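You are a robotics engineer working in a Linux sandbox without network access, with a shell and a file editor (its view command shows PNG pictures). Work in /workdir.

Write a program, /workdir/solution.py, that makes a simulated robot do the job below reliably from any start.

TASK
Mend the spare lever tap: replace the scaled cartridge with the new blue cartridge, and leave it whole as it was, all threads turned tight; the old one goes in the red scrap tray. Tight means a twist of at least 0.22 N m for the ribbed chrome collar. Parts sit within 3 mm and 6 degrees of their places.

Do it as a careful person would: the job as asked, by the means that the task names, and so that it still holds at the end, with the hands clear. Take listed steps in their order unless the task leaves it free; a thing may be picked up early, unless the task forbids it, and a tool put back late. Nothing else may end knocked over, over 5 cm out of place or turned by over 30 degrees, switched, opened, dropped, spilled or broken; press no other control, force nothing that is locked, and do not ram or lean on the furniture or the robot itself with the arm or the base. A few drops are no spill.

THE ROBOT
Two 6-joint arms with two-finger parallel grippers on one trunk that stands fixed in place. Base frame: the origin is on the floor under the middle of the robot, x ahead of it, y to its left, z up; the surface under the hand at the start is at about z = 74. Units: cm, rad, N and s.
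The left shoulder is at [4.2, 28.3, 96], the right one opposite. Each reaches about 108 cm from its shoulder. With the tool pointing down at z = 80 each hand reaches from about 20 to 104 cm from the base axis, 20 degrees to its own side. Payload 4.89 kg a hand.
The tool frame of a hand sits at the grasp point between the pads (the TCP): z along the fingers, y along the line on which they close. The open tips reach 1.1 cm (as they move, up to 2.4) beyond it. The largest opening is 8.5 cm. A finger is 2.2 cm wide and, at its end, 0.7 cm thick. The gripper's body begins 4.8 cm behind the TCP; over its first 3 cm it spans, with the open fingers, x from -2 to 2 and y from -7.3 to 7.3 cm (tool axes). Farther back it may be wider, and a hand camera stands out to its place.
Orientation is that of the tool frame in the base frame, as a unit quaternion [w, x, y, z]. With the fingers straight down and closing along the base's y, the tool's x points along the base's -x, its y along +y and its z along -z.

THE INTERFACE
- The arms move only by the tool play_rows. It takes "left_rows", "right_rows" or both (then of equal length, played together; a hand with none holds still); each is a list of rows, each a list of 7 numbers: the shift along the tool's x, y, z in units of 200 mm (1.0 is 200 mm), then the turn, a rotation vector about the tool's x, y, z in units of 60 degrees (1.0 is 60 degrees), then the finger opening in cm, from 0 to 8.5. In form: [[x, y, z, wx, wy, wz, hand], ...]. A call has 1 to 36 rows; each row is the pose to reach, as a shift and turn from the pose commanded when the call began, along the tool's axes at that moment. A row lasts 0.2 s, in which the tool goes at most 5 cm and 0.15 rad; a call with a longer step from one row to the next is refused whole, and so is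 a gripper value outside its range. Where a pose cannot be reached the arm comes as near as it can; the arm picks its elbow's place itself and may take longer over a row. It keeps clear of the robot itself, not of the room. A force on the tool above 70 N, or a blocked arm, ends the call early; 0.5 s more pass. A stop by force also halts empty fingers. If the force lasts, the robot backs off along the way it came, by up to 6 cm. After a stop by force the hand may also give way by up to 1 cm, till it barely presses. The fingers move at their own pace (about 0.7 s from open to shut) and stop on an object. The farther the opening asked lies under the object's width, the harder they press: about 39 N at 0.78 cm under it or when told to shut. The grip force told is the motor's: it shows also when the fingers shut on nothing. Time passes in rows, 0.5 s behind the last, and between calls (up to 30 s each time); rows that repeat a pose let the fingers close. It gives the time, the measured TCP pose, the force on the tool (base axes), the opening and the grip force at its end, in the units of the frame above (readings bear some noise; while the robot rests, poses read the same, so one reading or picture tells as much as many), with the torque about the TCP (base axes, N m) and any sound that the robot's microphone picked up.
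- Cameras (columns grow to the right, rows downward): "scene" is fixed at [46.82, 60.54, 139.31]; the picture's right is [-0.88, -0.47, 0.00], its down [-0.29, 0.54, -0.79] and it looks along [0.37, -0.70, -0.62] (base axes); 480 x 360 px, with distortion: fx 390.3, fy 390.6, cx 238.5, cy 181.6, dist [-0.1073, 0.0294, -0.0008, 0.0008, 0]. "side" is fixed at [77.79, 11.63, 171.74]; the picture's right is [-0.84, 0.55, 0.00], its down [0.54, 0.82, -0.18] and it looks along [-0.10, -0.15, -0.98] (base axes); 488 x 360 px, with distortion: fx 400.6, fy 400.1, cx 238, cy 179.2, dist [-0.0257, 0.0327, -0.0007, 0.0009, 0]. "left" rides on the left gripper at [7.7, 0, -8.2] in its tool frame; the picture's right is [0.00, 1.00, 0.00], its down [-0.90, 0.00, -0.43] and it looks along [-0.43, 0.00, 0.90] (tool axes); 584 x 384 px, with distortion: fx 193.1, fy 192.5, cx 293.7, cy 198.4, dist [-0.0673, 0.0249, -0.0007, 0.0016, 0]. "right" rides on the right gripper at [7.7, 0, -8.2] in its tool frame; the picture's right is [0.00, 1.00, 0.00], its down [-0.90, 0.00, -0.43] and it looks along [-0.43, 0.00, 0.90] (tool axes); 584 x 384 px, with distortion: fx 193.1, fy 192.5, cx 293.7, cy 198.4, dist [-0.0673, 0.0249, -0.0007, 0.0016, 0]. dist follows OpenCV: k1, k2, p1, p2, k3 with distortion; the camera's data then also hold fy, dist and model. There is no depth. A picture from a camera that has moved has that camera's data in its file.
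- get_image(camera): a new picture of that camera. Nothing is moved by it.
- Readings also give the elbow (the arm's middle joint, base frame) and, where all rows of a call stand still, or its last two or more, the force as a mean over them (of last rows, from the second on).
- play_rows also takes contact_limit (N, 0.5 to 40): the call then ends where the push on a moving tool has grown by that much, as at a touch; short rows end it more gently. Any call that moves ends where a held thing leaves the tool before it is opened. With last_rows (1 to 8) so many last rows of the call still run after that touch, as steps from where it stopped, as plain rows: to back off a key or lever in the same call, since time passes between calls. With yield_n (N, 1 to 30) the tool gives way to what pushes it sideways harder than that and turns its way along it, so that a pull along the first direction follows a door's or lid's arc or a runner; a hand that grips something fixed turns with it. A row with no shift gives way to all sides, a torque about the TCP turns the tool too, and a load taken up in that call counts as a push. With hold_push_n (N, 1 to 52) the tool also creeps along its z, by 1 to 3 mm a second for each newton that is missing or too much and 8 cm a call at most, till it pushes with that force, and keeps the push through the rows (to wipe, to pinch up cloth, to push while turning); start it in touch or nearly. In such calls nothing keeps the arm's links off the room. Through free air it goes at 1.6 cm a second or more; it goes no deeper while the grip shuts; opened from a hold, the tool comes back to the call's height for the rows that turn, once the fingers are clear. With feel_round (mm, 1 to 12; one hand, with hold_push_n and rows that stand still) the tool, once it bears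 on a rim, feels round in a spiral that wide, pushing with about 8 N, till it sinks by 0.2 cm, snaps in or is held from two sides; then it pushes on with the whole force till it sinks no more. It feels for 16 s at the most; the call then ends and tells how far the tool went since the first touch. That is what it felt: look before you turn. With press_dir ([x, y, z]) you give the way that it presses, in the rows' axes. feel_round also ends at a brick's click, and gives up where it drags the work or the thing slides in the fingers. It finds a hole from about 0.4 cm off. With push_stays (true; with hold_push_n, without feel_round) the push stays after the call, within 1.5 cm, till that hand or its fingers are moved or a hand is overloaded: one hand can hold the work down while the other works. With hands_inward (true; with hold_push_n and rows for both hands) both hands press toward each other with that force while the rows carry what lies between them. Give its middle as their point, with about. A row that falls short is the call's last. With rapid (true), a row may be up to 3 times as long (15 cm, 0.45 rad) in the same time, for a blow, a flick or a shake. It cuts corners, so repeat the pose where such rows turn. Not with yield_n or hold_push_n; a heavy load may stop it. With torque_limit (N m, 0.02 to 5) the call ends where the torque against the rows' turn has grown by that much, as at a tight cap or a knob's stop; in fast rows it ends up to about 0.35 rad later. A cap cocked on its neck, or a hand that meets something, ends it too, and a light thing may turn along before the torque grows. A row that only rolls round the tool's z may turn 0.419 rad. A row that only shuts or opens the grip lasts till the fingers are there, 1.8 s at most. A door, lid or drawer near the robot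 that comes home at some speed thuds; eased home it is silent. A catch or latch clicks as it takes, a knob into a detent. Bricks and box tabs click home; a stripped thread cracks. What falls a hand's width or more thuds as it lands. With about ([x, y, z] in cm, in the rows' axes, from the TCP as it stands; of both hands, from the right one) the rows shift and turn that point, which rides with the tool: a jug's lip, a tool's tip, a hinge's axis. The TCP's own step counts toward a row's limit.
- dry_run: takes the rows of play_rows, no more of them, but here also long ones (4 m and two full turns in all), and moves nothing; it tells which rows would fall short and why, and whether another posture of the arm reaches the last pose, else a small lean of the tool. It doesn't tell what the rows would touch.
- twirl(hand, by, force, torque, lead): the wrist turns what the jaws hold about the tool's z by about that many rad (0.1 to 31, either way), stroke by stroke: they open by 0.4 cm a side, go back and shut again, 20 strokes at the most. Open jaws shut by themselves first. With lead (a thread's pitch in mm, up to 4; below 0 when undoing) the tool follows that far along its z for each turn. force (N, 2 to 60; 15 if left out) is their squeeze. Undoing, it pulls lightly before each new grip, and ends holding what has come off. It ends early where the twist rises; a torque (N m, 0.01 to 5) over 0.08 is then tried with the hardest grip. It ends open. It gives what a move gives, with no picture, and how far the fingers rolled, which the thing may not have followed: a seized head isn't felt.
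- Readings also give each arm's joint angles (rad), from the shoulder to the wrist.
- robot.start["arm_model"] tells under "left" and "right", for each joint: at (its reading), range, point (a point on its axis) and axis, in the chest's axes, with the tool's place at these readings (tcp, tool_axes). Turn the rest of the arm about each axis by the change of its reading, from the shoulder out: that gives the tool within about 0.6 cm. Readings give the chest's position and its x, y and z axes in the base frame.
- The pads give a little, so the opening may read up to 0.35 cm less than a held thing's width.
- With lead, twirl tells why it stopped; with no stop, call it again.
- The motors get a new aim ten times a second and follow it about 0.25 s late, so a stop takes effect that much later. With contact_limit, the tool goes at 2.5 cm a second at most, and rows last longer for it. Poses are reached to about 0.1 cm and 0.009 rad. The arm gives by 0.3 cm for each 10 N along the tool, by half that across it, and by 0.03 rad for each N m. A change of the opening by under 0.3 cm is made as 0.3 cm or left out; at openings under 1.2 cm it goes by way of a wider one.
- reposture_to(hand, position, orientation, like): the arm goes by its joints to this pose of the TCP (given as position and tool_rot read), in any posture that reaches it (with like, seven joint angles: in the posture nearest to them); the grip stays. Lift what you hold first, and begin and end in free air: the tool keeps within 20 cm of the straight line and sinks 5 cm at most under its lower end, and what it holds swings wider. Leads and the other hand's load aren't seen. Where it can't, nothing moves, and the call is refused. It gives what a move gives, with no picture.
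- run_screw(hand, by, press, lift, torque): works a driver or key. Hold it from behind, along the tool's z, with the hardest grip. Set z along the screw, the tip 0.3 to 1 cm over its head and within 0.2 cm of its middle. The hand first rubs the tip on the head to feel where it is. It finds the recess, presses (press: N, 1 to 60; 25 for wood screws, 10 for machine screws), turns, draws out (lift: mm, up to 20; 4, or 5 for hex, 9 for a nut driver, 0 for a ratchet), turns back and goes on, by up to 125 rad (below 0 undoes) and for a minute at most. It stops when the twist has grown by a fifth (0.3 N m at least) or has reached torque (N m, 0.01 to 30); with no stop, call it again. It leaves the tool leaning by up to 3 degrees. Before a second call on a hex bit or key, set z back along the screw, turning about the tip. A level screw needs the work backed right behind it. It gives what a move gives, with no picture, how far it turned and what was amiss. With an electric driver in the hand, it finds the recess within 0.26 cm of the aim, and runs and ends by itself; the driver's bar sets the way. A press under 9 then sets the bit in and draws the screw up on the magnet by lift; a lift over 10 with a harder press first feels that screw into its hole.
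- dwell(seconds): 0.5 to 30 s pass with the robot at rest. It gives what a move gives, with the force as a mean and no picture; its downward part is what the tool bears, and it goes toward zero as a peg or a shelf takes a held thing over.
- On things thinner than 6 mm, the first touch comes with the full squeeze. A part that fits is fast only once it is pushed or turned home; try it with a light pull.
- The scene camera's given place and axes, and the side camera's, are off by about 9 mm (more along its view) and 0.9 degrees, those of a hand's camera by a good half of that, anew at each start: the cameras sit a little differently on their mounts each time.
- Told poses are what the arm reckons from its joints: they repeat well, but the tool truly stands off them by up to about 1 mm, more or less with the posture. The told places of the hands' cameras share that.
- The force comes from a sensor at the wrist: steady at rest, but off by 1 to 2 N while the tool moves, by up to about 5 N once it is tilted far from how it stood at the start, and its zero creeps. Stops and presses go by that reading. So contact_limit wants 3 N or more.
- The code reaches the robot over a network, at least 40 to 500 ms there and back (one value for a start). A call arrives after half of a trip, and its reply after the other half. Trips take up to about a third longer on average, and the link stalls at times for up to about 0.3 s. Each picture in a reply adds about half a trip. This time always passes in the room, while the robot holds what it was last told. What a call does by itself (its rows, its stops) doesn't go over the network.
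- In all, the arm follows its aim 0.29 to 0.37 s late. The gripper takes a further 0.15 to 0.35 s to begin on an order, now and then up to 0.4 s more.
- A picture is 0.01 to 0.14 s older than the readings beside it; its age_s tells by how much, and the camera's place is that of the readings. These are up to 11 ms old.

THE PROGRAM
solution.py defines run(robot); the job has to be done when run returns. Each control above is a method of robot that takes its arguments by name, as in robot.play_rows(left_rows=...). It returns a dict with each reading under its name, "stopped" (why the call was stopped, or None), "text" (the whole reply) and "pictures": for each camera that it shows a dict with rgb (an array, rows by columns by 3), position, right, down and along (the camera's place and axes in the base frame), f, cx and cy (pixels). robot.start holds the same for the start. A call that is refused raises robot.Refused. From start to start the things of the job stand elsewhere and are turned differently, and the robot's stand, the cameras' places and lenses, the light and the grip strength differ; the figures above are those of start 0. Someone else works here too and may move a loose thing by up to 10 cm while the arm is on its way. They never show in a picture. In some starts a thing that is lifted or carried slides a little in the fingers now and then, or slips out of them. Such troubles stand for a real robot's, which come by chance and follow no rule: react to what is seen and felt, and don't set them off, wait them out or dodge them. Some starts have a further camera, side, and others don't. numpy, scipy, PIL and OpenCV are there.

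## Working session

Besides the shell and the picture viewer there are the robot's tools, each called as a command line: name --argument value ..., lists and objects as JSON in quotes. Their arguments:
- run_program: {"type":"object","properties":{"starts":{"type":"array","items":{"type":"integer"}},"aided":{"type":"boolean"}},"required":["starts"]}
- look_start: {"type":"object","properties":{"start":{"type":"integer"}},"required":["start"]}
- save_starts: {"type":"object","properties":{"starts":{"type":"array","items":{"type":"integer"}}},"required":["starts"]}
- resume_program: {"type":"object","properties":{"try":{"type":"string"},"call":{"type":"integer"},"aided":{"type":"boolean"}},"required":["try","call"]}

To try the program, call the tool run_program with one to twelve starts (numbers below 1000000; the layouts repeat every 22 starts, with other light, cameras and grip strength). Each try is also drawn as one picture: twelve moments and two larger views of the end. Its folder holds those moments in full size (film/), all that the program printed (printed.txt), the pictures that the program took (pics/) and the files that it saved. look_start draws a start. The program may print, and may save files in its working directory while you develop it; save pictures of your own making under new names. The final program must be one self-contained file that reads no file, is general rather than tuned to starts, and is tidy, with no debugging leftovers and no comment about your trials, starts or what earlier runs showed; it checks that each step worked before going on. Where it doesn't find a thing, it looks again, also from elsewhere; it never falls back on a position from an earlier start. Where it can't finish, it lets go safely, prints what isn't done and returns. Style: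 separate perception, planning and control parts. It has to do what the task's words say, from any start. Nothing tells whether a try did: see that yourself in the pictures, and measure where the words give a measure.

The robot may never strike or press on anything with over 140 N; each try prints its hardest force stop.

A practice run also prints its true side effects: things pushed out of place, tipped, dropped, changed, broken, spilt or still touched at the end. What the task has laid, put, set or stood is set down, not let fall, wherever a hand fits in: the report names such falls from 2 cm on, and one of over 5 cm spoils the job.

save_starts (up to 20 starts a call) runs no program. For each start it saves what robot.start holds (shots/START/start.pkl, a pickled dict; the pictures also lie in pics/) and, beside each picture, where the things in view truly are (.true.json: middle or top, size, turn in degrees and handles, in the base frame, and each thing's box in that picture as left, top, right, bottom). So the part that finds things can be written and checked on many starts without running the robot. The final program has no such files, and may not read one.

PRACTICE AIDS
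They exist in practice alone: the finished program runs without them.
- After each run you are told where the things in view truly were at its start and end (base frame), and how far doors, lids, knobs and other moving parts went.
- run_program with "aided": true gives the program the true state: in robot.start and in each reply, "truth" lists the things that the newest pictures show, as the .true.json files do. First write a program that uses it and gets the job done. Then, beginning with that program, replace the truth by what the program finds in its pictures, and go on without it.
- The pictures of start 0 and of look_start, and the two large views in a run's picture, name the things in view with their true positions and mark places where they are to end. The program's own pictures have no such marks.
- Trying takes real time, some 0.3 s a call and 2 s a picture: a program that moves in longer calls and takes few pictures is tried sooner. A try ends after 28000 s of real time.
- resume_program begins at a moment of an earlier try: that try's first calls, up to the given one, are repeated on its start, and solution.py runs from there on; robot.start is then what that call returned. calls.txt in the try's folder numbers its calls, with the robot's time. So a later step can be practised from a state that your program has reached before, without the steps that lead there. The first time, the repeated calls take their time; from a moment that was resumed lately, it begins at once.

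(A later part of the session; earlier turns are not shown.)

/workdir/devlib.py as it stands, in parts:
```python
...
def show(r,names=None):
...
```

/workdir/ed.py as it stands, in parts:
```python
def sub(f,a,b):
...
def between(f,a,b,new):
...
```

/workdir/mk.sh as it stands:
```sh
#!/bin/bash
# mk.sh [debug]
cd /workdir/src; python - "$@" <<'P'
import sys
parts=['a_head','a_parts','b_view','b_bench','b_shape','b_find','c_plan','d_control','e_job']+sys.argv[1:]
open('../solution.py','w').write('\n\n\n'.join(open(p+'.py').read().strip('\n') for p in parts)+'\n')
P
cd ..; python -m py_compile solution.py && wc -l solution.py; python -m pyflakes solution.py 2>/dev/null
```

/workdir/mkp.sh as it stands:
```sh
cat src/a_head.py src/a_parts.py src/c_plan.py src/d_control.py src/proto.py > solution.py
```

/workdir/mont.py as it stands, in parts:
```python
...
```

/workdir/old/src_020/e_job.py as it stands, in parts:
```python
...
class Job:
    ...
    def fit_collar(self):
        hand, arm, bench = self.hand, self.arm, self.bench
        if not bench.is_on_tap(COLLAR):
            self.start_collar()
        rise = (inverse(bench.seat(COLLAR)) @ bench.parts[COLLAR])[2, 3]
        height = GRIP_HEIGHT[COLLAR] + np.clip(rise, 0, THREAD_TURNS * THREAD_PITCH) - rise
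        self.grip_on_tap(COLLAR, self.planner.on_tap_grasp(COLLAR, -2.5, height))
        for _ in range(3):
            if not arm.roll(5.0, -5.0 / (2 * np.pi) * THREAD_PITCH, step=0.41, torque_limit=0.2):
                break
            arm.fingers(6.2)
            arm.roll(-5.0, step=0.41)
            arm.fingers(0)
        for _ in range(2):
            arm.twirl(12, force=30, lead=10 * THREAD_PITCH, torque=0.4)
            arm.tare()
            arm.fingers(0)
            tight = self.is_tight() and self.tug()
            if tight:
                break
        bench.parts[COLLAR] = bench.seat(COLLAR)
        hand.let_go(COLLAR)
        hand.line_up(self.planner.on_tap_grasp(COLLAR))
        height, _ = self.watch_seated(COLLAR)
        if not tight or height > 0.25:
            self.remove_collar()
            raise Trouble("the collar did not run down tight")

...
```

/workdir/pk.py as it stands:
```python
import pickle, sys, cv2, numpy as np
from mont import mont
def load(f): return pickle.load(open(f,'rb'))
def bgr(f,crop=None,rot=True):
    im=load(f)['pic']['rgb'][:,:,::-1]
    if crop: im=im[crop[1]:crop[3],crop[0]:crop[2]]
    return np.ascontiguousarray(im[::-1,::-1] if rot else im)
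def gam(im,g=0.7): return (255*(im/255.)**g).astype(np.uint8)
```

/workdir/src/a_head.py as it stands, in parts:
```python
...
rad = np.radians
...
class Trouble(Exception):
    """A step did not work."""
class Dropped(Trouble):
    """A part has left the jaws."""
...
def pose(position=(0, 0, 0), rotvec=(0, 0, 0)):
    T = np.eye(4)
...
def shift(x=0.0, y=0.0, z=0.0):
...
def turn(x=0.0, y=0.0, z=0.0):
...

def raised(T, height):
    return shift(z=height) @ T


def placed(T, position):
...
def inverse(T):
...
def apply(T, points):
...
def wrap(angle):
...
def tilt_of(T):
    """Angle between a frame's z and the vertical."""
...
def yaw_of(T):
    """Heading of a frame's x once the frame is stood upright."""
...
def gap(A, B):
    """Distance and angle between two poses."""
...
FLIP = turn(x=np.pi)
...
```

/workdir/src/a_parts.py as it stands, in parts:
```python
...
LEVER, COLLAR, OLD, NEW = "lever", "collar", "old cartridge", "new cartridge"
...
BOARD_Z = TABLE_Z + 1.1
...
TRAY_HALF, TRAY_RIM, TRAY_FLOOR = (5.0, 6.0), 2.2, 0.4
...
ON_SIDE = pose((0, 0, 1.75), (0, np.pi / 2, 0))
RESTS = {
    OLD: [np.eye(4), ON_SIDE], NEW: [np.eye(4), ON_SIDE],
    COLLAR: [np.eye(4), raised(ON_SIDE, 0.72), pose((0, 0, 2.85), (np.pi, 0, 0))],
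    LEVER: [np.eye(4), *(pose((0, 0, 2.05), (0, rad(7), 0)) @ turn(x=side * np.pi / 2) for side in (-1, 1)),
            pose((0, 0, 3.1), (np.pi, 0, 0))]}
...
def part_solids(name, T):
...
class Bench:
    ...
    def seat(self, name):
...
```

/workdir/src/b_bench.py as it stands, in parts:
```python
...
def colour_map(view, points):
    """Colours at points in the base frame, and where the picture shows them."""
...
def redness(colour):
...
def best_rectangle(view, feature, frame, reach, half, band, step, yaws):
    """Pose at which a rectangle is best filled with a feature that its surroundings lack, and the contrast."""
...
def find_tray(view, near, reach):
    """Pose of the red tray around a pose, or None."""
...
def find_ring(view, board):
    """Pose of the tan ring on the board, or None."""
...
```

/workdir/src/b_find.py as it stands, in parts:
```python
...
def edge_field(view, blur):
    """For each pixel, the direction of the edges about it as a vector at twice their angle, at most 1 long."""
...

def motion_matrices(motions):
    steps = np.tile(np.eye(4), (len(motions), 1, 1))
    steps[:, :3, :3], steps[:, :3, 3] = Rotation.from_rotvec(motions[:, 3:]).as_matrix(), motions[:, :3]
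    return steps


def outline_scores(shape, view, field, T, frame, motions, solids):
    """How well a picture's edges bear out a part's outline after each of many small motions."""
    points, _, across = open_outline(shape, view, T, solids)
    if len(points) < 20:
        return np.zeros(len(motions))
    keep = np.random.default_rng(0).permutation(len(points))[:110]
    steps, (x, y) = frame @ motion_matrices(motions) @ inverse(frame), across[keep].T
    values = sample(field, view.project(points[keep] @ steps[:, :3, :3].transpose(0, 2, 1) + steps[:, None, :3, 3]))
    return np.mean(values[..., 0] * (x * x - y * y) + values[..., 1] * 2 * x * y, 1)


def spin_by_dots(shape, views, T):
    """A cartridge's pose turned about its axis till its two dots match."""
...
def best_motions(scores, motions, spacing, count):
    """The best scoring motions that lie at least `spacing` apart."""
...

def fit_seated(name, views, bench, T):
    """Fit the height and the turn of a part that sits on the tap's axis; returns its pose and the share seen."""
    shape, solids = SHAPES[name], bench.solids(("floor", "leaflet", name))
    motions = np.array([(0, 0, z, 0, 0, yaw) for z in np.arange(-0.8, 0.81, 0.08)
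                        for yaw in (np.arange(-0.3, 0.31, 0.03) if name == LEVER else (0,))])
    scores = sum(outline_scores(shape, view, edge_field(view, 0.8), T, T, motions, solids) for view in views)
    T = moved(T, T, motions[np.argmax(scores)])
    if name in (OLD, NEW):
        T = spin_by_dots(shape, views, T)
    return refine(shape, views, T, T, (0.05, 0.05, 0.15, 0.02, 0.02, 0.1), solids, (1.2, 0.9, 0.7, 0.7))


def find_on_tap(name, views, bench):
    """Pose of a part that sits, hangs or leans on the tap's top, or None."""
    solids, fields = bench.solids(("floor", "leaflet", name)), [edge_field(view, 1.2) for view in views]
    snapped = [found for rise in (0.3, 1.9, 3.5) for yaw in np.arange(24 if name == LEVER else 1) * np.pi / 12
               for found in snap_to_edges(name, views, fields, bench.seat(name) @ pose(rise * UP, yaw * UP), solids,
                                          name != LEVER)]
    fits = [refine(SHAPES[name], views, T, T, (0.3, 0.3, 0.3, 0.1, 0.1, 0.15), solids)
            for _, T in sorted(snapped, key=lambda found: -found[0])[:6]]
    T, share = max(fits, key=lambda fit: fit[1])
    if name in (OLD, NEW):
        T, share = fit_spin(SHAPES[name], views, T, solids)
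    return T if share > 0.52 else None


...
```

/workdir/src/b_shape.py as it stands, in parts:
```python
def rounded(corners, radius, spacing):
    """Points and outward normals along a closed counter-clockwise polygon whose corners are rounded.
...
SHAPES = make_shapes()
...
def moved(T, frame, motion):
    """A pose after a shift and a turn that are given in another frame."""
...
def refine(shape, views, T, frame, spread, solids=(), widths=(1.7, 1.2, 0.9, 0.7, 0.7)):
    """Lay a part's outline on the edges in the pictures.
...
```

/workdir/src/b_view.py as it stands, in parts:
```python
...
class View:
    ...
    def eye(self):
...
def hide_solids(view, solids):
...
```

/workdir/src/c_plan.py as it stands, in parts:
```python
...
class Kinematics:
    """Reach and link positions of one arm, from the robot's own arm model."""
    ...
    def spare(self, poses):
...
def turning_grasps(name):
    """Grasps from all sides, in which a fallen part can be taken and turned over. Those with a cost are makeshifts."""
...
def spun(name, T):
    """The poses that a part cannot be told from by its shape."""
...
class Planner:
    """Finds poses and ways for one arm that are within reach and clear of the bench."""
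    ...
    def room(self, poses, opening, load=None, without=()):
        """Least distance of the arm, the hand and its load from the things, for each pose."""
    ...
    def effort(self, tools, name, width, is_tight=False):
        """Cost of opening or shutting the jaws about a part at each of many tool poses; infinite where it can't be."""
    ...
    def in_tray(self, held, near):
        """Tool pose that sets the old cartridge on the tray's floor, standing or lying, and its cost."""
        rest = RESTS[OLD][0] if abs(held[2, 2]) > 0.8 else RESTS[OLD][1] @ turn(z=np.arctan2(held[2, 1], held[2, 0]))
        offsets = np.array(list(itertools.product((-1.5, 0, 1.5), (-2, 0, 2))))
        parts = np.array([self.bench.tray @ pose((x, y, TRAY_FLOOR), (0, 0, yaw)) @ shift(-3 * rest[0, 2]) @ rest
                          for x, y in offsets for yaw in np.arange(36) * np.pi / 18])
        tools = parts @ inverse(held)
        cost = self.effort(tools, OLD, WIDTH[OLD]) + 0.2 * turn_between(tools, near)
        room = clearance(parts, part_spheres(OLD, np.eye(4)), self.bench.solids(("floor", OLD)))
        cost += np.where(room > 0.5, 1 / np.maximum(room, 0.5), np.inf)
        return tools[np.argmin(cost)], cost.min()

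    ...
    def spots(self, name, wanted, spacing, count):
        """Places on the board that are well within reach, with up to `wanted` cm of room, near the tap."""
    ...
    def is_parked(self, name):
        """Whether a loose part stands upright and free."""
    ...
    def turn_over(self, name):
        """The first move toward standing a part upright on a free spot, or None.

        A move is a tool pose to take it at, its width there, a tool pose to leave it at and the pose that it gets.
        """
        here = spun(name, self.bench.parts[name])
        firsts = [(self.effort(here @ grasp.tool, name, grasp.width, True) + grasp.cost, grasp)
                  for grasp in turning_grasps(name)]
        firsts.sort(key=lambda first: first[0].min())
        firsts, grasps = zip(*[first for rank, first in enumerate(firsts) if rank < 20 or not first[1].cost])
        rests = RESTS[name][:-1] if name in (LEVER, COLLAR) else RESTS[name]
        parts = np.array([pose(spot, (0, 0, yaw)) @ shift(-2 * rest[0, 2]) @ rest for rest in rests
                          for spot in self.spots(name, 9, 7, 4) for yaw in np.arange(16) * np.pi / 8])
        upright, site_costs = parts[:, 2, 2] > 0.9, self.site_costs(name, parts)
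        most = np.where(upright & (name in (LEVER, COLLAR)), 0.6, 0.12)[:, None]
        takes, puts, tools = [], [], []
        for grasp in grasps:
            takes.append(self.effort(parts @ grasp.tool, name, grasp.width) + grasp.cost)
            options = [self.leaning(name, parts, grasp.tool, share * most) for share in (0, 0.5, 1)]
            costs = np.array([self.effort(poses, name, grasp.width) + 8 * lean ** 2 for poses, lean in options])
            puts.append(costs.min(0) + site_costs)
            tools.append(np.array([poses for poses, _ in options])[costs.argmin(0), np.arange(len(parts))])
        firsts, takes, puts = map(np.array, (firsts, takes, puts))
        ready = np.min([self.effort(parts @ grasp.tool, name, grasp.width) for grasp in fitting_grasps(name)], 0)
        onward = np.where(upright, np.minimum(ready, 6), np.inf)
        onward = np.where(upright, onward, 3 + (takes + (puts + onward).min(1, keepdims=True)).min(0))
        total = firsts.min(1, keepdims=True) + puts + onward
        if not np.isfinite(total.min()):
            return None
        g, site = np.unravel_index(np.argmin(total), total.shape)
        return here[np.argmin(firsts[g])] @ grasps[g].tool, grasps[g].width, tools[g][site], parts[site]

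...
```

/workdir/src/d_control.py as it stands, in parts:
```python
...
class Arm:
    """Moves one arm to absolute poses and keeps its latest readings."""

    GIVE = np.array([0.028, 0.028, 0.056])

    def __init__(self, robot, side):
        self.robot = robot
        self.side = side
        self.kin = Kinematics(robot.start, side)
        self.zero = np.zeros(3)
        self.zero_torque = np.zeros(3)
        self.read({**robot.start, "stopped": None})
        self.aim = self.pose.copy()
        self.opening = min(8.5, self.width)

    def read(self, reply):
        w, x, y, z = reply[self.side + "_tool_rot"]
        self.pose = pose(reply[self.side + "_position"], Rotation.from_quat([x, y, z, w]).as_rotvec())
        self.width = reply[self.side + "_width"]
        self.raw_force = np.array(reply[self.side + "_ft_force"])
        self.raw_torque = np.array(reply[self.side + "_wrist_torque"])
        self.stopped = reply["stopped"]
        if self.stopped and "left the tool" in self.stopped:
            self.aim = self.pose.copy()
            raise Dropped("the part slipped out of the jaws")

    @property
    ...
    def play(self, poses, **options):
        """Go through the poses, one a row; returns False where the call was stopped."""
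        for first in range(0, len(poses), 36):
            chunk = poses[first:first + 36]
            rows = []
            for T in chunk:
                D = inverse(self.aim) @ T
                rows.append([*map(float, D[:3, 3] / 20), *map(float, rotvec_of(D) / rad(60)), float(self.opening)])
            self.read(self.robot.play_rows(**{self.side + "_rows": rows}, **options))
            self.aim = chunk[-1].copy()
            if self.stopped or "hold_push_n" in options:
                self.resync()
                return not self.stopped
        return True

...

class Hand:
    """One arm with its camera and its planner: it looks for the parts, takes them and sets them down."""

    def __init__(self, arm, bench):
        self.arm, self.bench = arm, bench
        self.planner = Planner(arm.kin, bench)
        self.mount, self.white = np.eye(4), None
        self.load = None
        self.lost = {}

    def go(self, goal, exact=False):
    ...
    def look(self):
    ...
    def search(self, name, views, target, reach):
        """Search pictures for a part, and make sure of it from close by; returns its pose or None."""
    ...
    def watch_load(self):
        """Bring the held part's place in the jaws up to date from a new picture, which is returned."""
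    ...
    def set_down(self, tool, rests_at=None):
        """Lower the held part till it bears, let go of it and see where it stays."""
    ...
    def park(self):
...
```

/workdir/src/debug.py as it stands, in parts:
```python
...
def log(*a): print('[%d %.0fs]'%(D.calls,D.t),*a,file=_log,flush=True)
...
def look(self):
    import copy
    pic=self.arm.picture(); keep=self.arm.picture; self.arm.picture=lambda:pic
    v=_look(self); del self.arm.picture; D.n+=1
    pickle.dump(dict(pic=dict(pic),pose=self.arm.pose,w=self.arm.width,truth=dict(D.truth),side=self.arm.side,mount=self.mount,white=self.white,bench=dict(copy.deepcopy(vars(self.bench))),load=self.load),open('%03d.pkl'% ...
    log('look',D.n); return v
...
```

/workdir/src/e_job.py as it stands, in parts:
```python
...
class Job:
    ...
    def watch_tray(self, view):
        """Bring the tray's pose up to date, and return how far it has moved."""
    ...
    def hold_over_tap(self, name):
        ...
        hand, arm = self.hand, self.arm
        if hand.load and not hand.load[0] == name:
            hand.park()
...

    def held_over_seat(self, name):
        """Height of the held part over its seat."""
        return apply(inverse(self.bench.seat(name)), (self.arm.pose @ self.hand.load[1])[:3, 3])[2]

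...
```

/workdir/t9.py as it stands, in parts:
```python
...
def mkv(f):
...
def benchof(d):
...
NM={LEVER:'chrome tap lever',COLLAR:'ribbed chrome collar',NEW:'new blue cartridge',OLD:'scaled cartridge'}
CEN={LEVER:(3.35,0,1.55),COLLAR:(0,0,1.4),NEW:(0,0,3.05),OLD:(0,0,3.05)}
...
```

View /workdir/v/a.png

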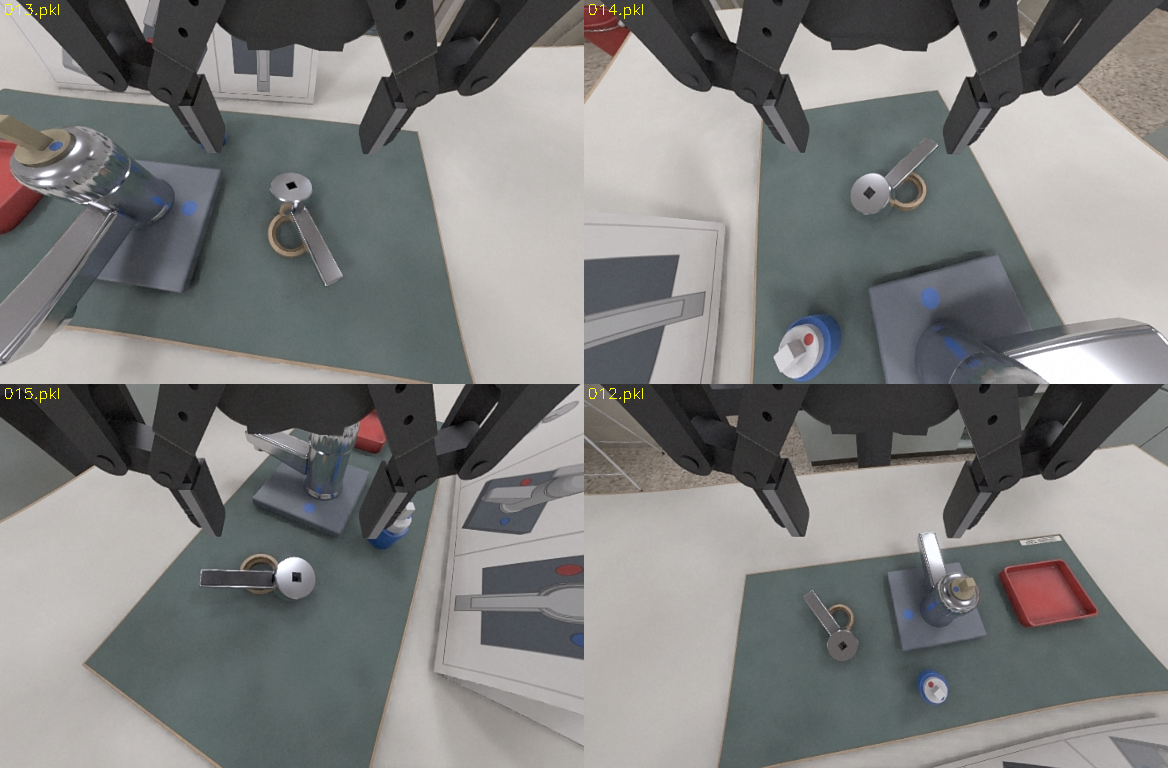

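```bash
cd /workdir && cat lib.py | head -30; cat > t13.py <<'P'
from t9 import *
from t8 import d as dd
D=load('runs/022_start9/015.pkl'); b=benchof(D)
st=pickle.load(open('shots/9/start.pkl','rb')); p=Planner(Kinematics(st,D['side']),b)
T=b.parts[LEVER]; print(T,b.ring)
here=spun(LEVER,T)
res=[]
for g in turning_grasps(LEVER):
    c=p.effort(here@g.tool,LEVER,g.width,True)[0]
    tool=T@g.tool
    if -tool[2,2]>0.45: res.append((c,g.cost,g.width,round(np.degrees(tilt_of(tool@FLIP))),round(p.kin.spare([tool]),1),round(p.kin.spare([tool@shift(z=-4.5)]),1),round(p.room([tool],g.width+1,None,(LEVER,))[0],2)))
for r in sorted(res)[:30]: print(r)
print(p.spots(LEVER,9,7,4))
P
OMP_NUM_THREADS=1 python t13.py
```

```text
import glob, os, pickle, time
for _f in ['a_head','a_parts']+sorted(os.path.basename(f)[:-3] for f in glob.glob('/workdir/src/b_*.py') if 'b_view' not in f and 0)+['b_view']+[x for x in ['b_bench','b_shape','b_find'] if os.path.exists(f'/workdir/src/{x}.py')]+['c_plan']:
    exec(compile(open(f'/workdir/src/{_f}.py').read(),f'/workdir/src/{_f}.py','exec'))
from mont import mont
from pk import load, bgr, gam
np.set_printoptions(suppress=True,precision=3,linewidth=200)
S18=[0,1,2,3,4,5,6,7,8,9,10,16]
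def files(s,tag,run='018'): return sorted(glob.glob(f'/workdir/runs/{run}_start{s}/*_{tag}.pkl'))
def true_tap(d):
    c=d['truth']['ribbed chrome collar']; return pose((*c['centre'][:2],75.1),(0,0,rad(c['yaw']-90)))
[[ -0.799  -0.503  -0.33   89.549]
 [ -0.51    0.857  -0.072 -18.472]
 [  0.319   0.111  -0.941  78.083]
 [  0.      0.      0.      1.   ]] [[ -1.      0.003   0.     85.481]
 [ -0.003  -1.      0.    -18.748]
 [  0.      0.      1.     75.1  ]
 [  0.      0.      0.      1.   ]]
(np.float64(1.0116184727639532), 6, 1.73, 7, 13.5, 13.0, np.float64(1.43))
(np.float64(1.1082440924420656), 6, 1.73, 16, 18.5, 18.9, np.float64(1.57))
(np.float64(1.1589199730768456), 6, 1.73, 10, 8.3, 6.9, np.float64(1.3))
(np.float64(1.2159876693095157), 6, 1.73, 7, 13.5, 13.0, np.float64(1.43))
(np.float64(1.2746542987736569), 3, 4.15, 7, 6.8, 6.4, np.float64(1.11))
(np.float64(1.3124176002381658), 6, 1.73, 16, 18.5, 18.9, np.float64(1.57))
(np.float64(1.342669426995993), 3, 1.73, 7, 13.5, 13.0, np.float64(1.0))
(np.float64(1.3660836589792813), 6, 1.73, 10, 8.3, 6.9, np.float64(1.3))
(np.float64(1.39646137128296), 3, 1.73, 16, 18.4, 18.9, np.float64(1.12))
(np.float64(1.433799478760258), 6, 1.73, 27, 22.9, 24.4, np.float64(1.7))
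(np.float64(1.4866452843403983), 3, 4.15, 7, 6.8, 6.4, np.float64(1.11))
(np.float64(1.5072292317357516), 3, 1.73, 10, 8.4, 7.0, np.float64(0.91))
(np.float64(1.54717997518417), 3, 1.73, 7, 13.5, 13.0, np.float64(1.0))
(np.float64(1.550203905681226), 3, 4.15, 16, 11.7, 12.3, np.float64(0.97))
(np.float64(1.600895509225663), 3, 1.73, 16, 18.4, 18.9, np.float64(1.12))
(np.float64(1.6410445048038564), 6, 1.73, 27, 22.9, 24.4, np.float64(1.7))
(np.float64(1.6723546921052483), 3, 1.73, 27, 22.7, 24.2, np.float64(1.26))
(np.float64(1.7144339440545007), 3, 1.73, 10, 8.4, 7.0, np.float64(0.91))
(np.float64(1.762974923047178), 3, 4.15, 16, 11.7, 12.3, np.float64(0.97))
(np.float64(1.7668323829229484), 0, 4.15, 7, 6.9, 6.5, np.float64(0.71))
(np.float64(1.8692889797948562), 6, 1.73, 20, 3.0, 0.8, np.float64(1.18))
(np.float64(1.8799901410240876), 3, 1.73, 27, 22.7, 24.2, np.float64(1.26))
(np.float64(1.9218168673490807), 3, 4.15, 10, 1.6, 0.3, np.float64(1.24))
(np.float64(1.978953021659099), 0, 4.15, 7, 6.9, 6.5, np.float64(0.71))
(np.float64(1.9927391016967415), 6, 1.73, 38, 26.3, 24.8, np.float64(1.58))
(np.float64(2.0445967526480997), 0, 4.15, 16, 11.7, 12.3, np.float64(0.65))
(np.float64(2.0760273301874737), 3, 4.15, 27, 16.0, 17.6, np.float64(0.85))
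(np.float64(2.081357570749138), 6, 1.73, 20, 3.0, 0.8, np.float64(1.18))
(np.float64(2.115937757831237), 3, 1.73, 20, 3.2, 1.0, np.float64(0.86))
(np.float64(2.1356086360713937), 3, 4.15, 10, 1.6, 0.3, np.float64(1.24))
[array([ 80.011, -29.014,  75.1  ]), array([ 87.014, -29.994,  75.1  ]), array([ 94.005, -26.974,  75.1  ]), array([ 78.973, -16.017,  75.1  ])]
```

```bash
cd /workdir && cat ed.py && cp -r src old/src_022 && python - <<'P'
from ed import *
between('b_bench','def find_tray(','def find_ring(','''def find_tray(view, near, reach):
    """Pose of the red tray around a pose, or None."""
    half, level = np.add(TRAY_HALF, 0.2), placed(near, (*near[:2, 3], BOARD_Z + TRAY_RIM / 2))
    tray, _ = best_rectangle(view, redness, level, reach + 9, half, 1.5, 0.4, rad(np.arange(-90, 90, 6)))
    tray = raised(tray, -TRAY_RIM / 2)
    rim, outward = rounded(np.multiply(TRAY_HALF, [(1, 1), (-1, 1), (-1, -1), (1, -1)]).tolist(), TC, 0.5)
    for span, band in ((2.0, 0.6), (0.5, 0.3), (0.15, 0.15)):
        shows_wall = np.sum((apply(inverse(tray), view.eye)[:2] - rim) * outward, 1, keepdims=True) > 0
        edge = np.hstack([rim - TI * shows_wall * outward, np.where(shows_wall, TB, TRAY_RIM)])
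        sides = edge + np.array([-band, band])[:, None, None] * np.column_stack([outward, 0 * rim[:, 0]])
        steps = np.linspace(-span, span, 13)
        trials = tray @ motion_matrices(np.array([(x, y, 0, 0, 0, yaw / 12)
                                                  for x in steps for y in steps for yaw in steps[::2]]))
        colour, seen = colour_map(view, np.array([apply(T, sides) for T in trials]))
        contrast = -np.diff(redness(colour), axis=1)[:, 0] * seen.all(1)
        best = np.argmax(contrast.sum(1))
        tray = trials[best]
        if band == 0.3: q = contrast[best].mean()
    find_tray.q = q
    return tray


''')
P
cat > t14.py <<'P'
from t9 import *
import lib,re
fs=[]
for run in sorted(glob.glob('runs/02[12]_start*')):
    L=open(run+'/log.txt').read().split('\n'); n=0
    for l in L:
        m=re.search(r' look (\d+)',l)
        if m: n=int(m[1])
        if 'find_tray' in l: fs.append((f'{run}/{n:03d}.pkl',l.split('->')[1][:24]))
V=[]
for f,old in dict(fs).items():
    v,d=mkv(f); t=d['truth'].get('red scrap tray')
    if t is None or d['bench']['tray'] is None or f.endswith('007.pkl'): continue
    if d['load']: hide_solids(v,part_solids(d['load'][0],d['pose']@d['load'][1]))
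    V.append((f,v,d,t,old))
print(len(V))
for TC,TI,TB in eval(sys.argv[1]):
    lib.TC,lib.TI,lib.TB=TC,TI,TB; E=[]
    for f,v,d,t,old in V:
        T=find_tray(v,d['bench']['tray'],14); e=T[:2,3]-t['centre'][:2]; E.append((*e,np.degrees(wrap(2*(yaw_of(T)-rad(t['yaw']+90)))/2),find_tray.q))
        if len(sys.argv)>2: print(f[5:],np.round(E[-1],2),old,t['centre'][:2])
    E=np.array(E); g=E[:,3]>0.4; print(TC,TI,TB,g.sum(),E[g].mean(0),E[g].std(0),np.abs(E[g]).max(0))
P
OMP_NUM_THREADS=1 python t14.py "[(0.8,0.2,0.2)]" 1
```

```text
def sub(f,a,b):
    f='/workdir/src/'+f+'.py'; s=open(f).read(); assert s.count(a)==1,(f,s.count(a),a); open(f,'w').write(s.replace(a,b))
def between(f,a,b,new):
    f='/workdir/src/'+f+'.py'; s=open(f).read(); assert s.count(a)==1,(f,a); i=s.index(a); j=s.index(b,i) if b else len(s); open(f,'w').write(s[:i]+new+s[j:])
90
021_start0/016.pkl [ 0.08 -0.07  0.35  1.  ]  [76.9  20.54 75.1 ] y-1 [76.5, 20.0]
021_start0/017.pkl [ 0.04 -0.04 -1.08  0.72]  [76.88 19.94 75.1 ] y0. [76.5, 20.0]
021_start0/034.pkl [ 0.14  0.09 -0.06  1.  ]  [76.48 19.73 75.1 ] y0. [76.5, 20.0]
021_start1/016.pkl [ 0.05 -0.07  0.03  1.  ]  [76.95 10.87 75.1 ] y0. [76.5, 10.0]
021_start1/017.pkl [-0.02 -0.03 -0.38  0.75]  [76.75  9.87 75.1 ] y-1 [76.5, 10.0]
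021_start1/018.pkl [-0.03 -0.07 -0.2   0.72]  [76.75 10.07 75.1 ] y-1 [76.5, 10.0]
021_start1/043.pkl [ 0.07 -0.11 -0.2   1.  ]  [76.56 10.27 75.1 ] y0. [76.5, 10.0]
021_start10/016.pkl [ 0.02  0.03 -0.2   1.  ]  [76.8  21.34 75.1 ] y-1 [76.5, 20.0]
021_start10/017.pkl [-0.07  0.01 -0.2   0.75]  [76.78 20.13 75.1 ] y0. [76.5, 20.0]
021_start10/018.pkl [-0.11  0.01 -0.38  0.74]  [76.77 20.14 75.1 ] y-1 [76.5, 20.0]
021_start10/042.pkl [-0.09 -0.01 -0.28  1.  ]  None   [76.5, 20.0]
021_start10/045.pkl [-0.07 -0.1  -0.2   1.  ]  [76.78 20.34 75.1 ] y-1 [76.5, 20.0]
021_start11/016.pkl [ 0.07 -0.13 -0.22  1.  ]  [81.95 16.23 75.1 ] y-1 [81.5, 15.0]
021_start11/017.pkl [-0.05 -0.05 -0.28  0.76]  [81.74 15.03 75.1 ] y0. [81.5, 15.0]
021_start11/018.pkl [-0.04 -0.11 -0.06  0.74]  [81.74 15.03 75.1 ] y0. [81.5, 15.0]
021_start11/035.pkl [-0.01 -0.13 -0.06  1.  ]  [82.14 15.24 75.1 ] y0. [81.5, 15.0]
021_start12/016.pkl [-0.   -0.07  0.24  1.  ]  [81.9 10.9 75.1] y0.0 t [81.5, 10.0]
021_start12/017.pkl [-0.09 -0.03  0.    0.73]  [81.7  9.9 75.1] y0.0 t [81.5, 10.0]
021_start12/018.pkl [-0.1  -0.05 -0.08  0.72]  [81.7 10.1 75.1] y0.0 t [81.5, 10.0]
021_start12/043.pkl [-0.03 -0.08  0.    1.  ]  [82.1 10.3 75.1] y0.0 t [81.5, 10.0]
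021_start2/016.pkl [-0.09 -0.    0.22  1.  ]  [81.78 25.6  75.1 ] y1. [81.5, 25.0]
021_start2/017.pkl [-0.29  0.06  0.2   0.72]  [81.59 24.79 75.1 ] y1. [81.5, 25.0]
021_start2/034.pkl [-0.17 -0.   -0.11  1.  ]  [81.58 25.19 75.1 ] y-0 [81.5, 25.0]
021_start5/016.pkl [-0.05 -0.15  0.24  1.  ]  [76.75 20.4  75.1 ] y18 [76.5, 20.0]
021_start5/017.pkl [-0.15 -0.03  0.    0.73]  [76.75 19.8  75.1 ] y18 [76.5, 20.0]
021_start5/048.pkl [0.02 0.04 0.   1.  ]  [76.35 19.6  75.1 ] y18 [76.5, 20.0]
021_start7/023.pkl [-0.12 -0.13  0.67  1.  ]  [86.83 10.81 75.1 ] y0. [86.5, 10.0]
021_start7/024.pkl [-0.03  0.01  0.42  0.76]  [86.64 10.21 75.1 ] y2. [86.5, 10.0]
021_start7/041.pkl [-0.05 -0.03  0.41  1.  ]  [87.03 10.22 75.1 ] y0. [86.5, 10.0]
021_start8/022.pkl [0.03 0.05 0.06 1.  ]  [81.93 10.96 75.1 ] y-0 [81.5, 10.0]
021_start8/023.pkl [-0.06  0.06  0.38  0.75]  [81.72  9.96 75.1 ] y-0 [81.5, 10.0]
021_start8/024.pkl [-0.06  0.03  0.38  0.74]  [81.72 10.16 75.1 ] y-0 [81.5, 10.0]
021_start8/042.pkl [-0.04  0.02  0.22  0.97]  [81.93 10.36 75.1 ] y-0 [81.5, 10.0]
022_start13/018.pkl [-0.16 -0.05  0.11  1.  ]  [86.77 16.29 75.1 ] y-2 [86.5, 15.0]
022_start13/019.pkl [-0.13  0.01  0.24  0.81]  [86.63 15.28 75.1 ] y0. [86.5, 15.0]
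022_start13/020.pkl [-0.14 -0.   -0.06  0.79]  [86.43 15.28 75.1 ] y0. [86.5, 15.0]
022_start13/053.pkl [-0.14 -0.03  0.26  1.  ]  [87.03 15.29 75.1 ] y0. [86.5, 15.0]
022_start14/018.pkl [-0.15  0.03  0.48  1.  ]  [81.63 10.92 75.1 ] y-0 [81.5, 10.0]
022_start14/030.pkl [-0.04  0.09 -0.08  0.59]  [81.23 10.12 75.1 ] y-0 [81.5, 10.1]
022_start14/041.pkl [  5.77 -25.36  47.35   0.  ]  None   [81.5, 10.1]
022_start14/044.pkl [-0.24  0.06 -0.08  0.99]  [81.83 10.32 75.1 ] y-0 [81.5, 10.1]
022_start14/055.pkl [  3.69 -25.65  41.35   0.  ]  None   [81.5, 10.1]
022_start14/058.pkl [-0.13 -0.03 -0.08  0.81]  [81.43 10.32 75.1 ] y1. [81.5, 10.1]
022_start14/063.pkl [  5.24 -18.59 -23.15   0.  ]  None   [81.5, 10.1]
022_start14/066.pkl [-0.25  0.1  -0.09  0.93]  [81.43 10.32 75.1 ] y0. [81.5, 10.1]
022_start14/071.pkl [-25.6   25.97  77.35   0.  ]  None   [81.5, 10.1]
022_start14/074.pkl [-0.23  0.1   0.    0.93]  [81.43 10.32 75.1 ] y0. [81.5, 10.1]
022_start14/079.pkl [-25.6   25.97  77.35   0.  ]  None   [81.5, 10.1]
022_start14/082.pkl [-0.16 -0.05  0.08  0.83]  [81.43 10.32 75.1 ] y1. [81.5, 10.1]
022_start14/087.pkl [  5.5   -8.57 -17.15   0.  ]  None   [81.5, 10.1]
022_start14/090.pkl [-0.13 -0.06 -0.17  0.83]  [81.43 10.32 75.1 ] y1. [81.5, 10.1]
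022_start15/018.pkl [ 0.04 -0.12  0.38  1.  ]  [86.99 10.76 75.1 ] y17 [86.5, 10.0]
022_start15/019.pkl [0.   0.03 1.17 0.77]  [86.79  9.96 75.1 ] y17 [86.5, 10.0]
022_start15/051.pkl [ 0.02  0.   -0.02  0.98]  [87.   10.16 75.1 ] y-1 [86.5, 10.0]
022_start16/018.pkl [ 0.14  0.06 -0.03  1.  ]  [ 74.   -15.75  75.1 ]  [73.5, -15.0]
022_start16/019.pkl [ 0.06 -0.   -0.67  0.74]  [ 73.79 -14.96  75.1 ]  [73.5, -15.0]
022_start16/055.pkl [ 0.1   0.09 -0.18  0.96]  [ 73.79 -15.36  75.1 ]  [73.5, -15.0]
022_start17/018.pkl [-0.13 -0.12  0.58  1.  ]  [76.64  5.66 75.1 ] y0. [76.5, 5.0]
022_start17/027.pkl [-0.03  0.07 -0.17  0.57]  [76.03  7.45 75.1 ] y-1 [76.5, 5.2]
022_start17/032.pkl [  5.67  -9.87 -66.65   0.  ]  None   [76.5, 5.2]
022_start17/035.pkl [0.03 0.13 0.   0.82]  [76.79  5.24 75.1 ] y-1 [76.5, 5.2]
022_start17/040.pkl [ 0.01 -0.03  0.08  0.6 ]  [76.18  4.45 75.1 ] y-1 [76.5, 5.2]
022_start17/045.pkl [ 0.07 -0.06 -0.56  0.64]  [76.18  4.45 75.1 ] y-1 [76.5, 5.2]
022_start17/050.pkl [ 0.01 -0.01  0.08  0.61]  [76.18  4.45 75.1 ] y-1 [76.5, 5.2]
022_start17/055.pkl [ 0.03 -0.01  0.08  0.58]  [76.18  4.45 75.1 ] y-1 [76.5, 5.2]
022_start17/060.pkl [ 0.01 -0.01  0.08  0.6 ]  [76.18  4.45 75.1 ] y-1 [76.5, 5.2]
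022_start18/018.pkl [ 0.   -0.16  0.03  1.  ]  [76.73 10.61 75.1 ] y-1 [76.5, 10.0]
022_start18/019.pkl [-0.02 -0.1  -1.08  0.76]  [76.72 10.01 75.1 ] y0. [76.5, 10.0]
022_start18/056.pkl [ 0.06 -0.19 -0.06  1.  ]  [76.72 10.21 75.1 ] y0. [76.5, 10.0]
022_start19/022.pkl [-0.12 -0.01  0.11  1.  ]  [76.6  25.52 75.1 ] y-1 [76.5, 25.0]
022_start19/023.pkl [-0.23  0.1  -0.3   0.73]  [76.61 24.92 75.1 ] y-1 [76.5, 25.0]
022_start19/071.pkl [-0.12 -0.01  0.18  1.  ]  [76.6  25.32 75.1 ] y-1 [76.5, 25.0]
022_start20/029.pkl [-0.   -0.09  0.06  1.  ]  [81.8  10.68 75.1 ] y-0 [81.5, 10.0]
022_start20/030.pkl [-0.   -0.04 -0.26  0.75]  [81.8  10.08 75.1 ] y-0 [81.5, 10.0]
022_start20/057.pkl [ 0.02 -0.02 -0.02  0.99]  [82.   10.28 75.1 ] y1. [81.5, 10.0]
022_start21/018.pkl [ 0.06 -0.14 -0.15  1.  ]  [76.97 20.72 75.1 ] y-1 [76.5, 20.0]
022_start21/055.pkl [ 0.02 -0.04 -1.58  0.52]  None   [76.5, 20.0]
022_start21/058.pkl [ 0.02 -0.17 -0.62  1.  ]  [76.96 20.13 75.1 ] y-0 [76.5, 20.0]
022_start21/070.pkl [ -9.69  -5.95 -84.65   0.  ]  None   [76.5, 20.0]
022_start21/073.pkl [ 0.02 -0.19 -0.8   0.81]  [76.76 20.13 75.1 ] y-0 [76.5, 20.0]
022_start4/018.pkl [-0.04 -0.26 -0.2   0.97]  [86.96 16.29 75.1 ] y-2 [86.5, 15.0]
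022_start4/019.pkl [-0.03 -0.17  1.19  0.82]  [86.83 15.08 75.1 ] y2. [86.5, 15.0]
022_start4/020.pkl [ 0.   -0.17 -0.15  0.8 ]  [86.83 15.08 75.1 ] y2. [86.5, 15.0]
022_start4/050.pkl [-0.03 -0.19  0.33  0.98]  [86.82 15.09 75.1 ] y0. [86.5, 15.0]
022_start6/018.pkl [-0.12 -0.21 -0.08  1.  ]  [86.77 16.21 75.1 ] y-1 [86.5, 15.0]
022_start6/019.pkl [-0.12 -0.09  0.01  0.81]  [86.74 15.2  75.1 ] y-0 [86.5, 15.0]
022_start6/032.pkl [ -5.12 -12.88 -42.65   0.  ]  None   [86.5, 15.1]
022_start6/035.pkl [-0.13 -0.22  0.56  0.79]  [86.53 15.2  75.1 ] y1. [86.5, 15.1]
022_start6/036.pkl [-0.11 -0.14 -0.17  0.76]  [86.53 15.2  75.1 ] y1. [86.5, 15.1]
022_start6/064.pkl [-0.15 -0.19  0.39  0.97]  [86.73 15.41 75.1 ] y1. [86.5, 15.1]
0.8 0.2 0.2 81 [-0.048 -0.045 -0.017  0.866] [0.09  0.087 0.408 0.142] [0.294 0.257 1.58  1.   ]
```

```bash
cd /workdir && python - <<'P'
from ed import *
import re
between('b_bench','def find_tray(','def find_ring(','''def find_tray(view, near, reach):
    """Pose of the red tray around a pose, or None. Its outline is the rim, or the foot of the walls that show."""
    half, level = np.add(TRAY_HALF, 0.2), placed(near, (*near[:2, 3], BOARD_Z + TRAY_RIM / 2))
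    tray, _ = best_rectangle(view, redness, level, reach + 9, half, 1.5, 0.4, rad(np.arange(-90, 90, 6)))
    tray = raised(tray, -TRAY_RIM / 2)
    rim, outward = rounded(np.multiply(TRAY_HALF, [(1, 1), (-1, 1), (-1, -1), (1, -1)]).tolist(), 0.8, 0.5)
    for span, band in ((2.0, 0.6), (0.5, 0.3), (0.15, 0.2)):
        shows_wall = np.sum((apply(inverse(tray), view.eye)[:2] - rim) * outward, 1, keepdims=True) > 0
        sides = np.array([np.hstack([rim + (offset - 0.2 * shows_wall) * outward, np.where(shows_wall, 0.2, TRAY_RIM)])
                          for offset in (-band, band)])
        steps = np.linspace(-span, span, 13)
        trials = tray @ motion_matrices([(x, y, 0, 0, 0, yaw / 12) for x in steps for y in steps for yaw in steps[::2]])
        colour, seen = colour_map(view, np.array([apply(T, sides) for T in trials]))
        contrasts = np.mean(-np.diff(redness(colour), axis=1)[:, 0] * seen.all(1), 1)
        tray = trials[np.argmax(contrasts)]
    return tray if contrasts.max() > 0.35 else None


''')
between('b_find','def motion_matrices(','def outline_scores(','')
sub('a_head','''def raised(T, height):''','''def motion_matrices(motions):
    """Poses from many rows of a shift and a rotation vector."""
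    motions, steps = np.asarray(motions, float), np.tile(np.eye(4), (len(motions), 1, 1))
    steps[:, :3, :3], steps[:, :3, 3] = Rotation.from_rotvec(motions[:, 3:]).as_matrix(), motions[:, :3]
    return steps


def raised(T, height):''')
between('b_find','def fit_seated(','def find_on_tap(','''def fit_seated(name, views, bench, T):
    """Fit the height and the turn of a part that sits on the tap's axis; returns its pose and the share seen."""
    shape, solids = SHAPES[name], bench.solids(("floor", "leaflet", name))
    lowest = max(bench.seat(name)[2, 3] - 0.16 - T[2, 3], -2.4)
    motions = np.array([(0, 0, z, 0, 0, yaw) for z in np.arange(lowest, 0.81, 0.08)
                        for yaw in (np.arange(-0.3, 0.31, 0.03) if name == LEVER else (0,))])
    scores = sum(outline_scores(shape, view, edge_field(view, 0.8), T, T, motions, solids) for view in views)
    starts = [moved(T, T, motion) for motion in best_motions(scores, motions, (1, 1, 0.25, 1, 1, 0.1), 3)]
    if name in (OLD, NEW):
        starts = [spin_by_dots(shape, views, start) for start in starts]
    return max((refine(shape, views, start, start, (0.05, 0.05, 0.15, 0.02, 0.02, 0.1), solids, (1.2, 0.9, 0.7, 0.7))
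                for start in starts), key=lambda fit: fit[1])


''')
sub('c_plan','''        rest = RESTS[OLD][0] if abs(held[2, 2]) > 0.8 else RESTS[OLD][1] @ turn(z=np.arctan2(held[2, 1], held[2, 0]))''',
'''        rest = np.eye(4) if held[2, 2] < -0.8 else ON_SIDE @ turn(z=-np.arctan2(held[2, 1], held[2, 0]))''')
sub('c_plan','''        rests = RESTS[name][:-1] if name in (LEVER, COLLAR) else RESTS[name]
        parts = np.array([pose(spot, (0, 0, yaw)) @ shift(-2 * rest[0, 2]) @ rest for rest in rests
                          for spot in self.spots(name, 9, 7, 4) for yaw in np.arange(16) * np.pi / 8])''','''        parts = np.array([pose(spot, (0, 0, yaw)) @ shift(-2 * rest[0, 2]) @ rest
                          for spot in self.spots(name, 9, 7, 4) for rest in RESTS[name] for yaw in np.arange(16) * np.pi / 8])''')
sub('c_plan','''        onward = np.where(upright, onward, 3 + (takes + (puts + onward).min(1, keepdims=True)).min(0))
''','''        for _ in range(2):
            onward = np.where(upright, onward, 3 + (takes + (puts + onward).min(1, keepdims=True)).min(0))
''')
# the load belongs to the arm
s=open('src/d_control.py').read(); i=s.index('class Hand:')
a,h=s[:i],s[i:]
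h=h.replace('        self.load = None\n        self.lost = {}','        self.lost = {}').replace('self.load','self.arm.load')
a=a.replace('''        self.zero = np.zeros(3)
        self.zero_torque = np.zeros(3)
''','''        self.zero, self.zero_torque = np.zeros(3), np.zeros(3)
        self.load = None
''').replace('''"""Moves one arm to absolute poses and keeps its latest readings."""''','''"""Moves one arm to absolute poses and keeps its latest readings.

    Its load, while it has one, is a part's name and the part's pose in the tool frame.
    """''').replace('''        if self.stopped and "left the tool" in self.stopped:
            self.aim = self.pose.copy()
            raise Dropped("the part slipped out of the jaws")
''','''        self.lost_touch = "left the tool" in (self.stopped or "")
        if self.lost_touch:
            self.aim = self.pose.copy()
            if self.load:
                raise Dropped(f"the {self.load[0]} slipped out of the jaws")
''').replace('''            self.aim = chunk[-1].copy()
''','''            if self.lost_touch:
                nearest = np.argmin([np.dot(gap(self.pose, T), (1, 15)) for T in chunk])
                return self.play(poses[first + nearest:], **options)
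            self.aim = chunk[-1].copy()
''')
open('src/d_control.py','w').write(a+h)
s=open('src/e_job.py').read().replace('self.hand.load','self.arm.load').replace('hand.load','arm.load'); open('src/e_job.py','w').write(s)
s=open('src/debug.py').read().replace('h.load','h.arm.load').replace('load=self.load','load=self.arm.load'); open('src/debug.py','w').write(s)
P
grep -n "arm.load" src/d_control.py src/e_job.py; OMP_NUM_THREADS=1 python - <<'P'
s=open('/workdir/t14.py').read().replace(",find_tray.q))",",1))").replace("T=find_tray(v,d['bench']['tray'],14);","T=find_tray(v,d['bench']['tray'],14)\n        if T is None: print('none',f); continue\n        pass;")
import sys; sys.argv=['','[(0,0,0)]']; exec(s)
P
```

```text
src/d_control.py:175:        way = self.planner.way(self.arm.aim, goal, self.arm.width, self.arm.load)
src/d_control.py:202:        for tool in self.planner.vantages(target, distance, count, self.arm.load):
src/d_control.py:209:            if not self.arm.load:
src/d_control.py:219:        if self.arm.load:
src/d_control.py:220:            (name, held), self.arm.load = self.arm.load, None
src/d_control.py:225:        if self.arm.load:
src/d_control.py:228:            if self.arm.load:
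src/d_control.py:266:        if self.arm.load:
src/d_control.py:267:            hide_solids(view, part_solids(self.arm.load[0], self.arm.pose @ self.arm.load[1]))
src/d_control.py:289:        if self.arm.load and self.arm.width < self.grip_width - 0.4 * min(self.grip_width, 3):
src/d_control.py:295:        (name, held), view = self.arm.load, self.look()
src/d_control.py:298:            self.arm.load = name, inverse(self.arm.pose) @ T
src/d_control.py:327:        self.arm.load = name, inverse(self.arm.pose) @ self.bench.parts.pop(name)
src/d_control.py:341:        arm, (name, held) = self.arm, self.arm.load
src/d_control.py:342:        if arm.touch(raised(arm.aim, self.planner.lift(arm.aim, arm.width, self.arm.load)), 14, 0.4):
src/d_control.py:355:        self.arm.load = None
src/d_control.py:360:        arm, (name, held) = self.arm, self.arm.load
src/d_control.py:368:        T = arm.pose @ self.arm.load[1]
src/d_control.py:384:        name, held = self.arm.load
src/d_control.py:392:        if self.arm.load:
src/e_job.py:176:        if arm.load and not arm.load[0] == name:
src/e_job.py:178:        if not arm.load:
src/e_job.py:181:            tool, cost = self.planner.over_tap(name, arm.load[1], arm.aim, tries == 0, self.lever_turn)
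src/e_job.py:195:        return apply(inverse(self.bench.seat(name)), (self.arm.pose @ self.arm.load[1])[:3, 3])[2]
src/e_job.py:199:        T = inverse(self.bench.tap) @ self.arm.pose @ self.arm.load[1]
src/e_job.py:201:        self.arm.load = None
src/e_job.py:277:        elif not arm.load:
src/e_job.py:281:            hide_solids(view, part_solids(OLD, arm.pose @ arm.load[1]))
src/e_job.py:284:            tool, cost = self.planner.in_tray(arm.load[1], arm.aim)
src/e_job.py:416:        if arm.load or not bench.in_tray(apply(bench.parts[OLD], MIDDLE[OLD]), 1.2):
src/e_job.py:427:            if self.arm.load:
90
none runs/022_start14/041.pkl
none runs/022_start14/055.pkl
none runs/022_start14/063.pkl
none runs/022_start14/071.pkl
none runs/022_start14/079.pkl
none runs/022_start14/087.pkl
none runs/022_start17/032.pkl
none runs/022_start21/070.pkl
none runs/022_start6/032.pkl
0 0 0 81 [-0.051 -0.041 -0.044  1.   ] [0.087 0.087 0.443 0.   ] [0.269 0.257 1.818 1.   ]
```

```bash
cd /workdir && python - <<'P'
from ed import *
between('e_job','''        for tries in range(4):
            view = hand.look()
            hide_solids(view, part_solids(OLD''','''        hand.set_down(tool)
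        if not bench.in_tray''','''        shifted = np.inf
        for _ in range(5):
            tool, cost = self.planner.in_tray(arm.load[1], arm.aim)
            if not np.isfinite(cost):
                hand.park()
                raise Trouble("the old cartridge is held in a way that does not reach the tray")
            if shifted < 1:
                break
            hand.go(raised(tool, 3.0))
            view = hand.watch_load()
            hide_solids(view, part_solids(OLD, arm.pose @ arm.load[1]))
            shifted = self.watch_tray(view)
''')
P
./mk.sh debug; cat >> t13.py <<'P'
from t8 import d
for i in range(4):
    t=time.time(); m=p.turn_over(LEVER)
    if m is None: print('none'); break
    print(d(m[0],b),m[1],d(m[2],b),'tilt',np.degrees(tilt_of(m[3])),time.time()-t); b.parts[LEVER]=m[3]
    if p.is_parked(LEVER): break
P
OMP_NUM_THREADS=1 python t13.py | tail -4; cat > t15.py <<'P'
from t9 import *
for f in ['runs/022_start13/0%d.pkl'%k for k in range(44,53)]+['runs/022_start4/0%d.pkl'%k for k in range(43,50)]:
    v,d=mkv(f); b=benchof(d)
    if LEVER in b.parts and b.parts[LEVER][2,3]>84 and abs(d['pose'][2,3]-93)<1:
        T,s=fit_seated(LEVER,[v],b,b.parts[LEVER]); print(f,b.parts[LEVER][2,3],apply(T,CEN[LEVER])-d['truth'][NM[LEVER]]['centre'],s)
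P
OMP_NUM_THREADS=1 python t15.py
```

```text
2483 solution.py
[array([ 80.011, -29.014,  75.1  ]), array([ 87.014, -29.994,  75.1  ]), array([ 94.005, -26.974,  75.1  ]), array([ 78.973, -16.017,  75.1  ])]
[-2.7 14.7  3.5] t7 4.15 [ 0.  26.   3.4] t23 tilt 180.0 10.707225322723389
[-0.5 26.9  3.4] t45 4.15 [ 6.5 25.2  3.2] t39 tilt 89.99999999999999 10.29057788848877
[ 1.9 26.1  3.1] t4 0.6 [-4.4 27.6  3.7] t56 tilt 0.0 10.327569961547852
runs/022_start13/045.pkl 86.14865693974231 [-0.028  0.028  0.034] 0.7401213195122132
runs/022_start13/046.pkl 85.39655270287359 [-0.13   0.044  0.051] 0.7473935487212333
runs/022_start13/050.pkl 86.12465274335908 [-0.141  0.03   0.062] 0.7414450449857433
runs/022_start13/051.pkl 86.19618145675354 [-0.085  0.049  0.01 ] 0.714286313493692
runs/022_start13/052.pkl 86.14865693974231 [-0.07   0.048 -0.016] 0.7525643478359145
runs/022_start4/046.pkl 86.15072826651874 [ 0.096 -0.11   0.002] 0.5354703504198114
runs/022_start4/047.pkl 86.28813405894377 [-0.014 -0.123  0.017] 0.5604419331166244
runs/022_start4/048.pkl 85.61349692728439 [-0.005 -0.109 -0.004] 0.5239195142671077
runs/022_start4/049.pkl 86.15072826651874 [-0.031 -0.108 -0.005] 0.5229557367162293
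```

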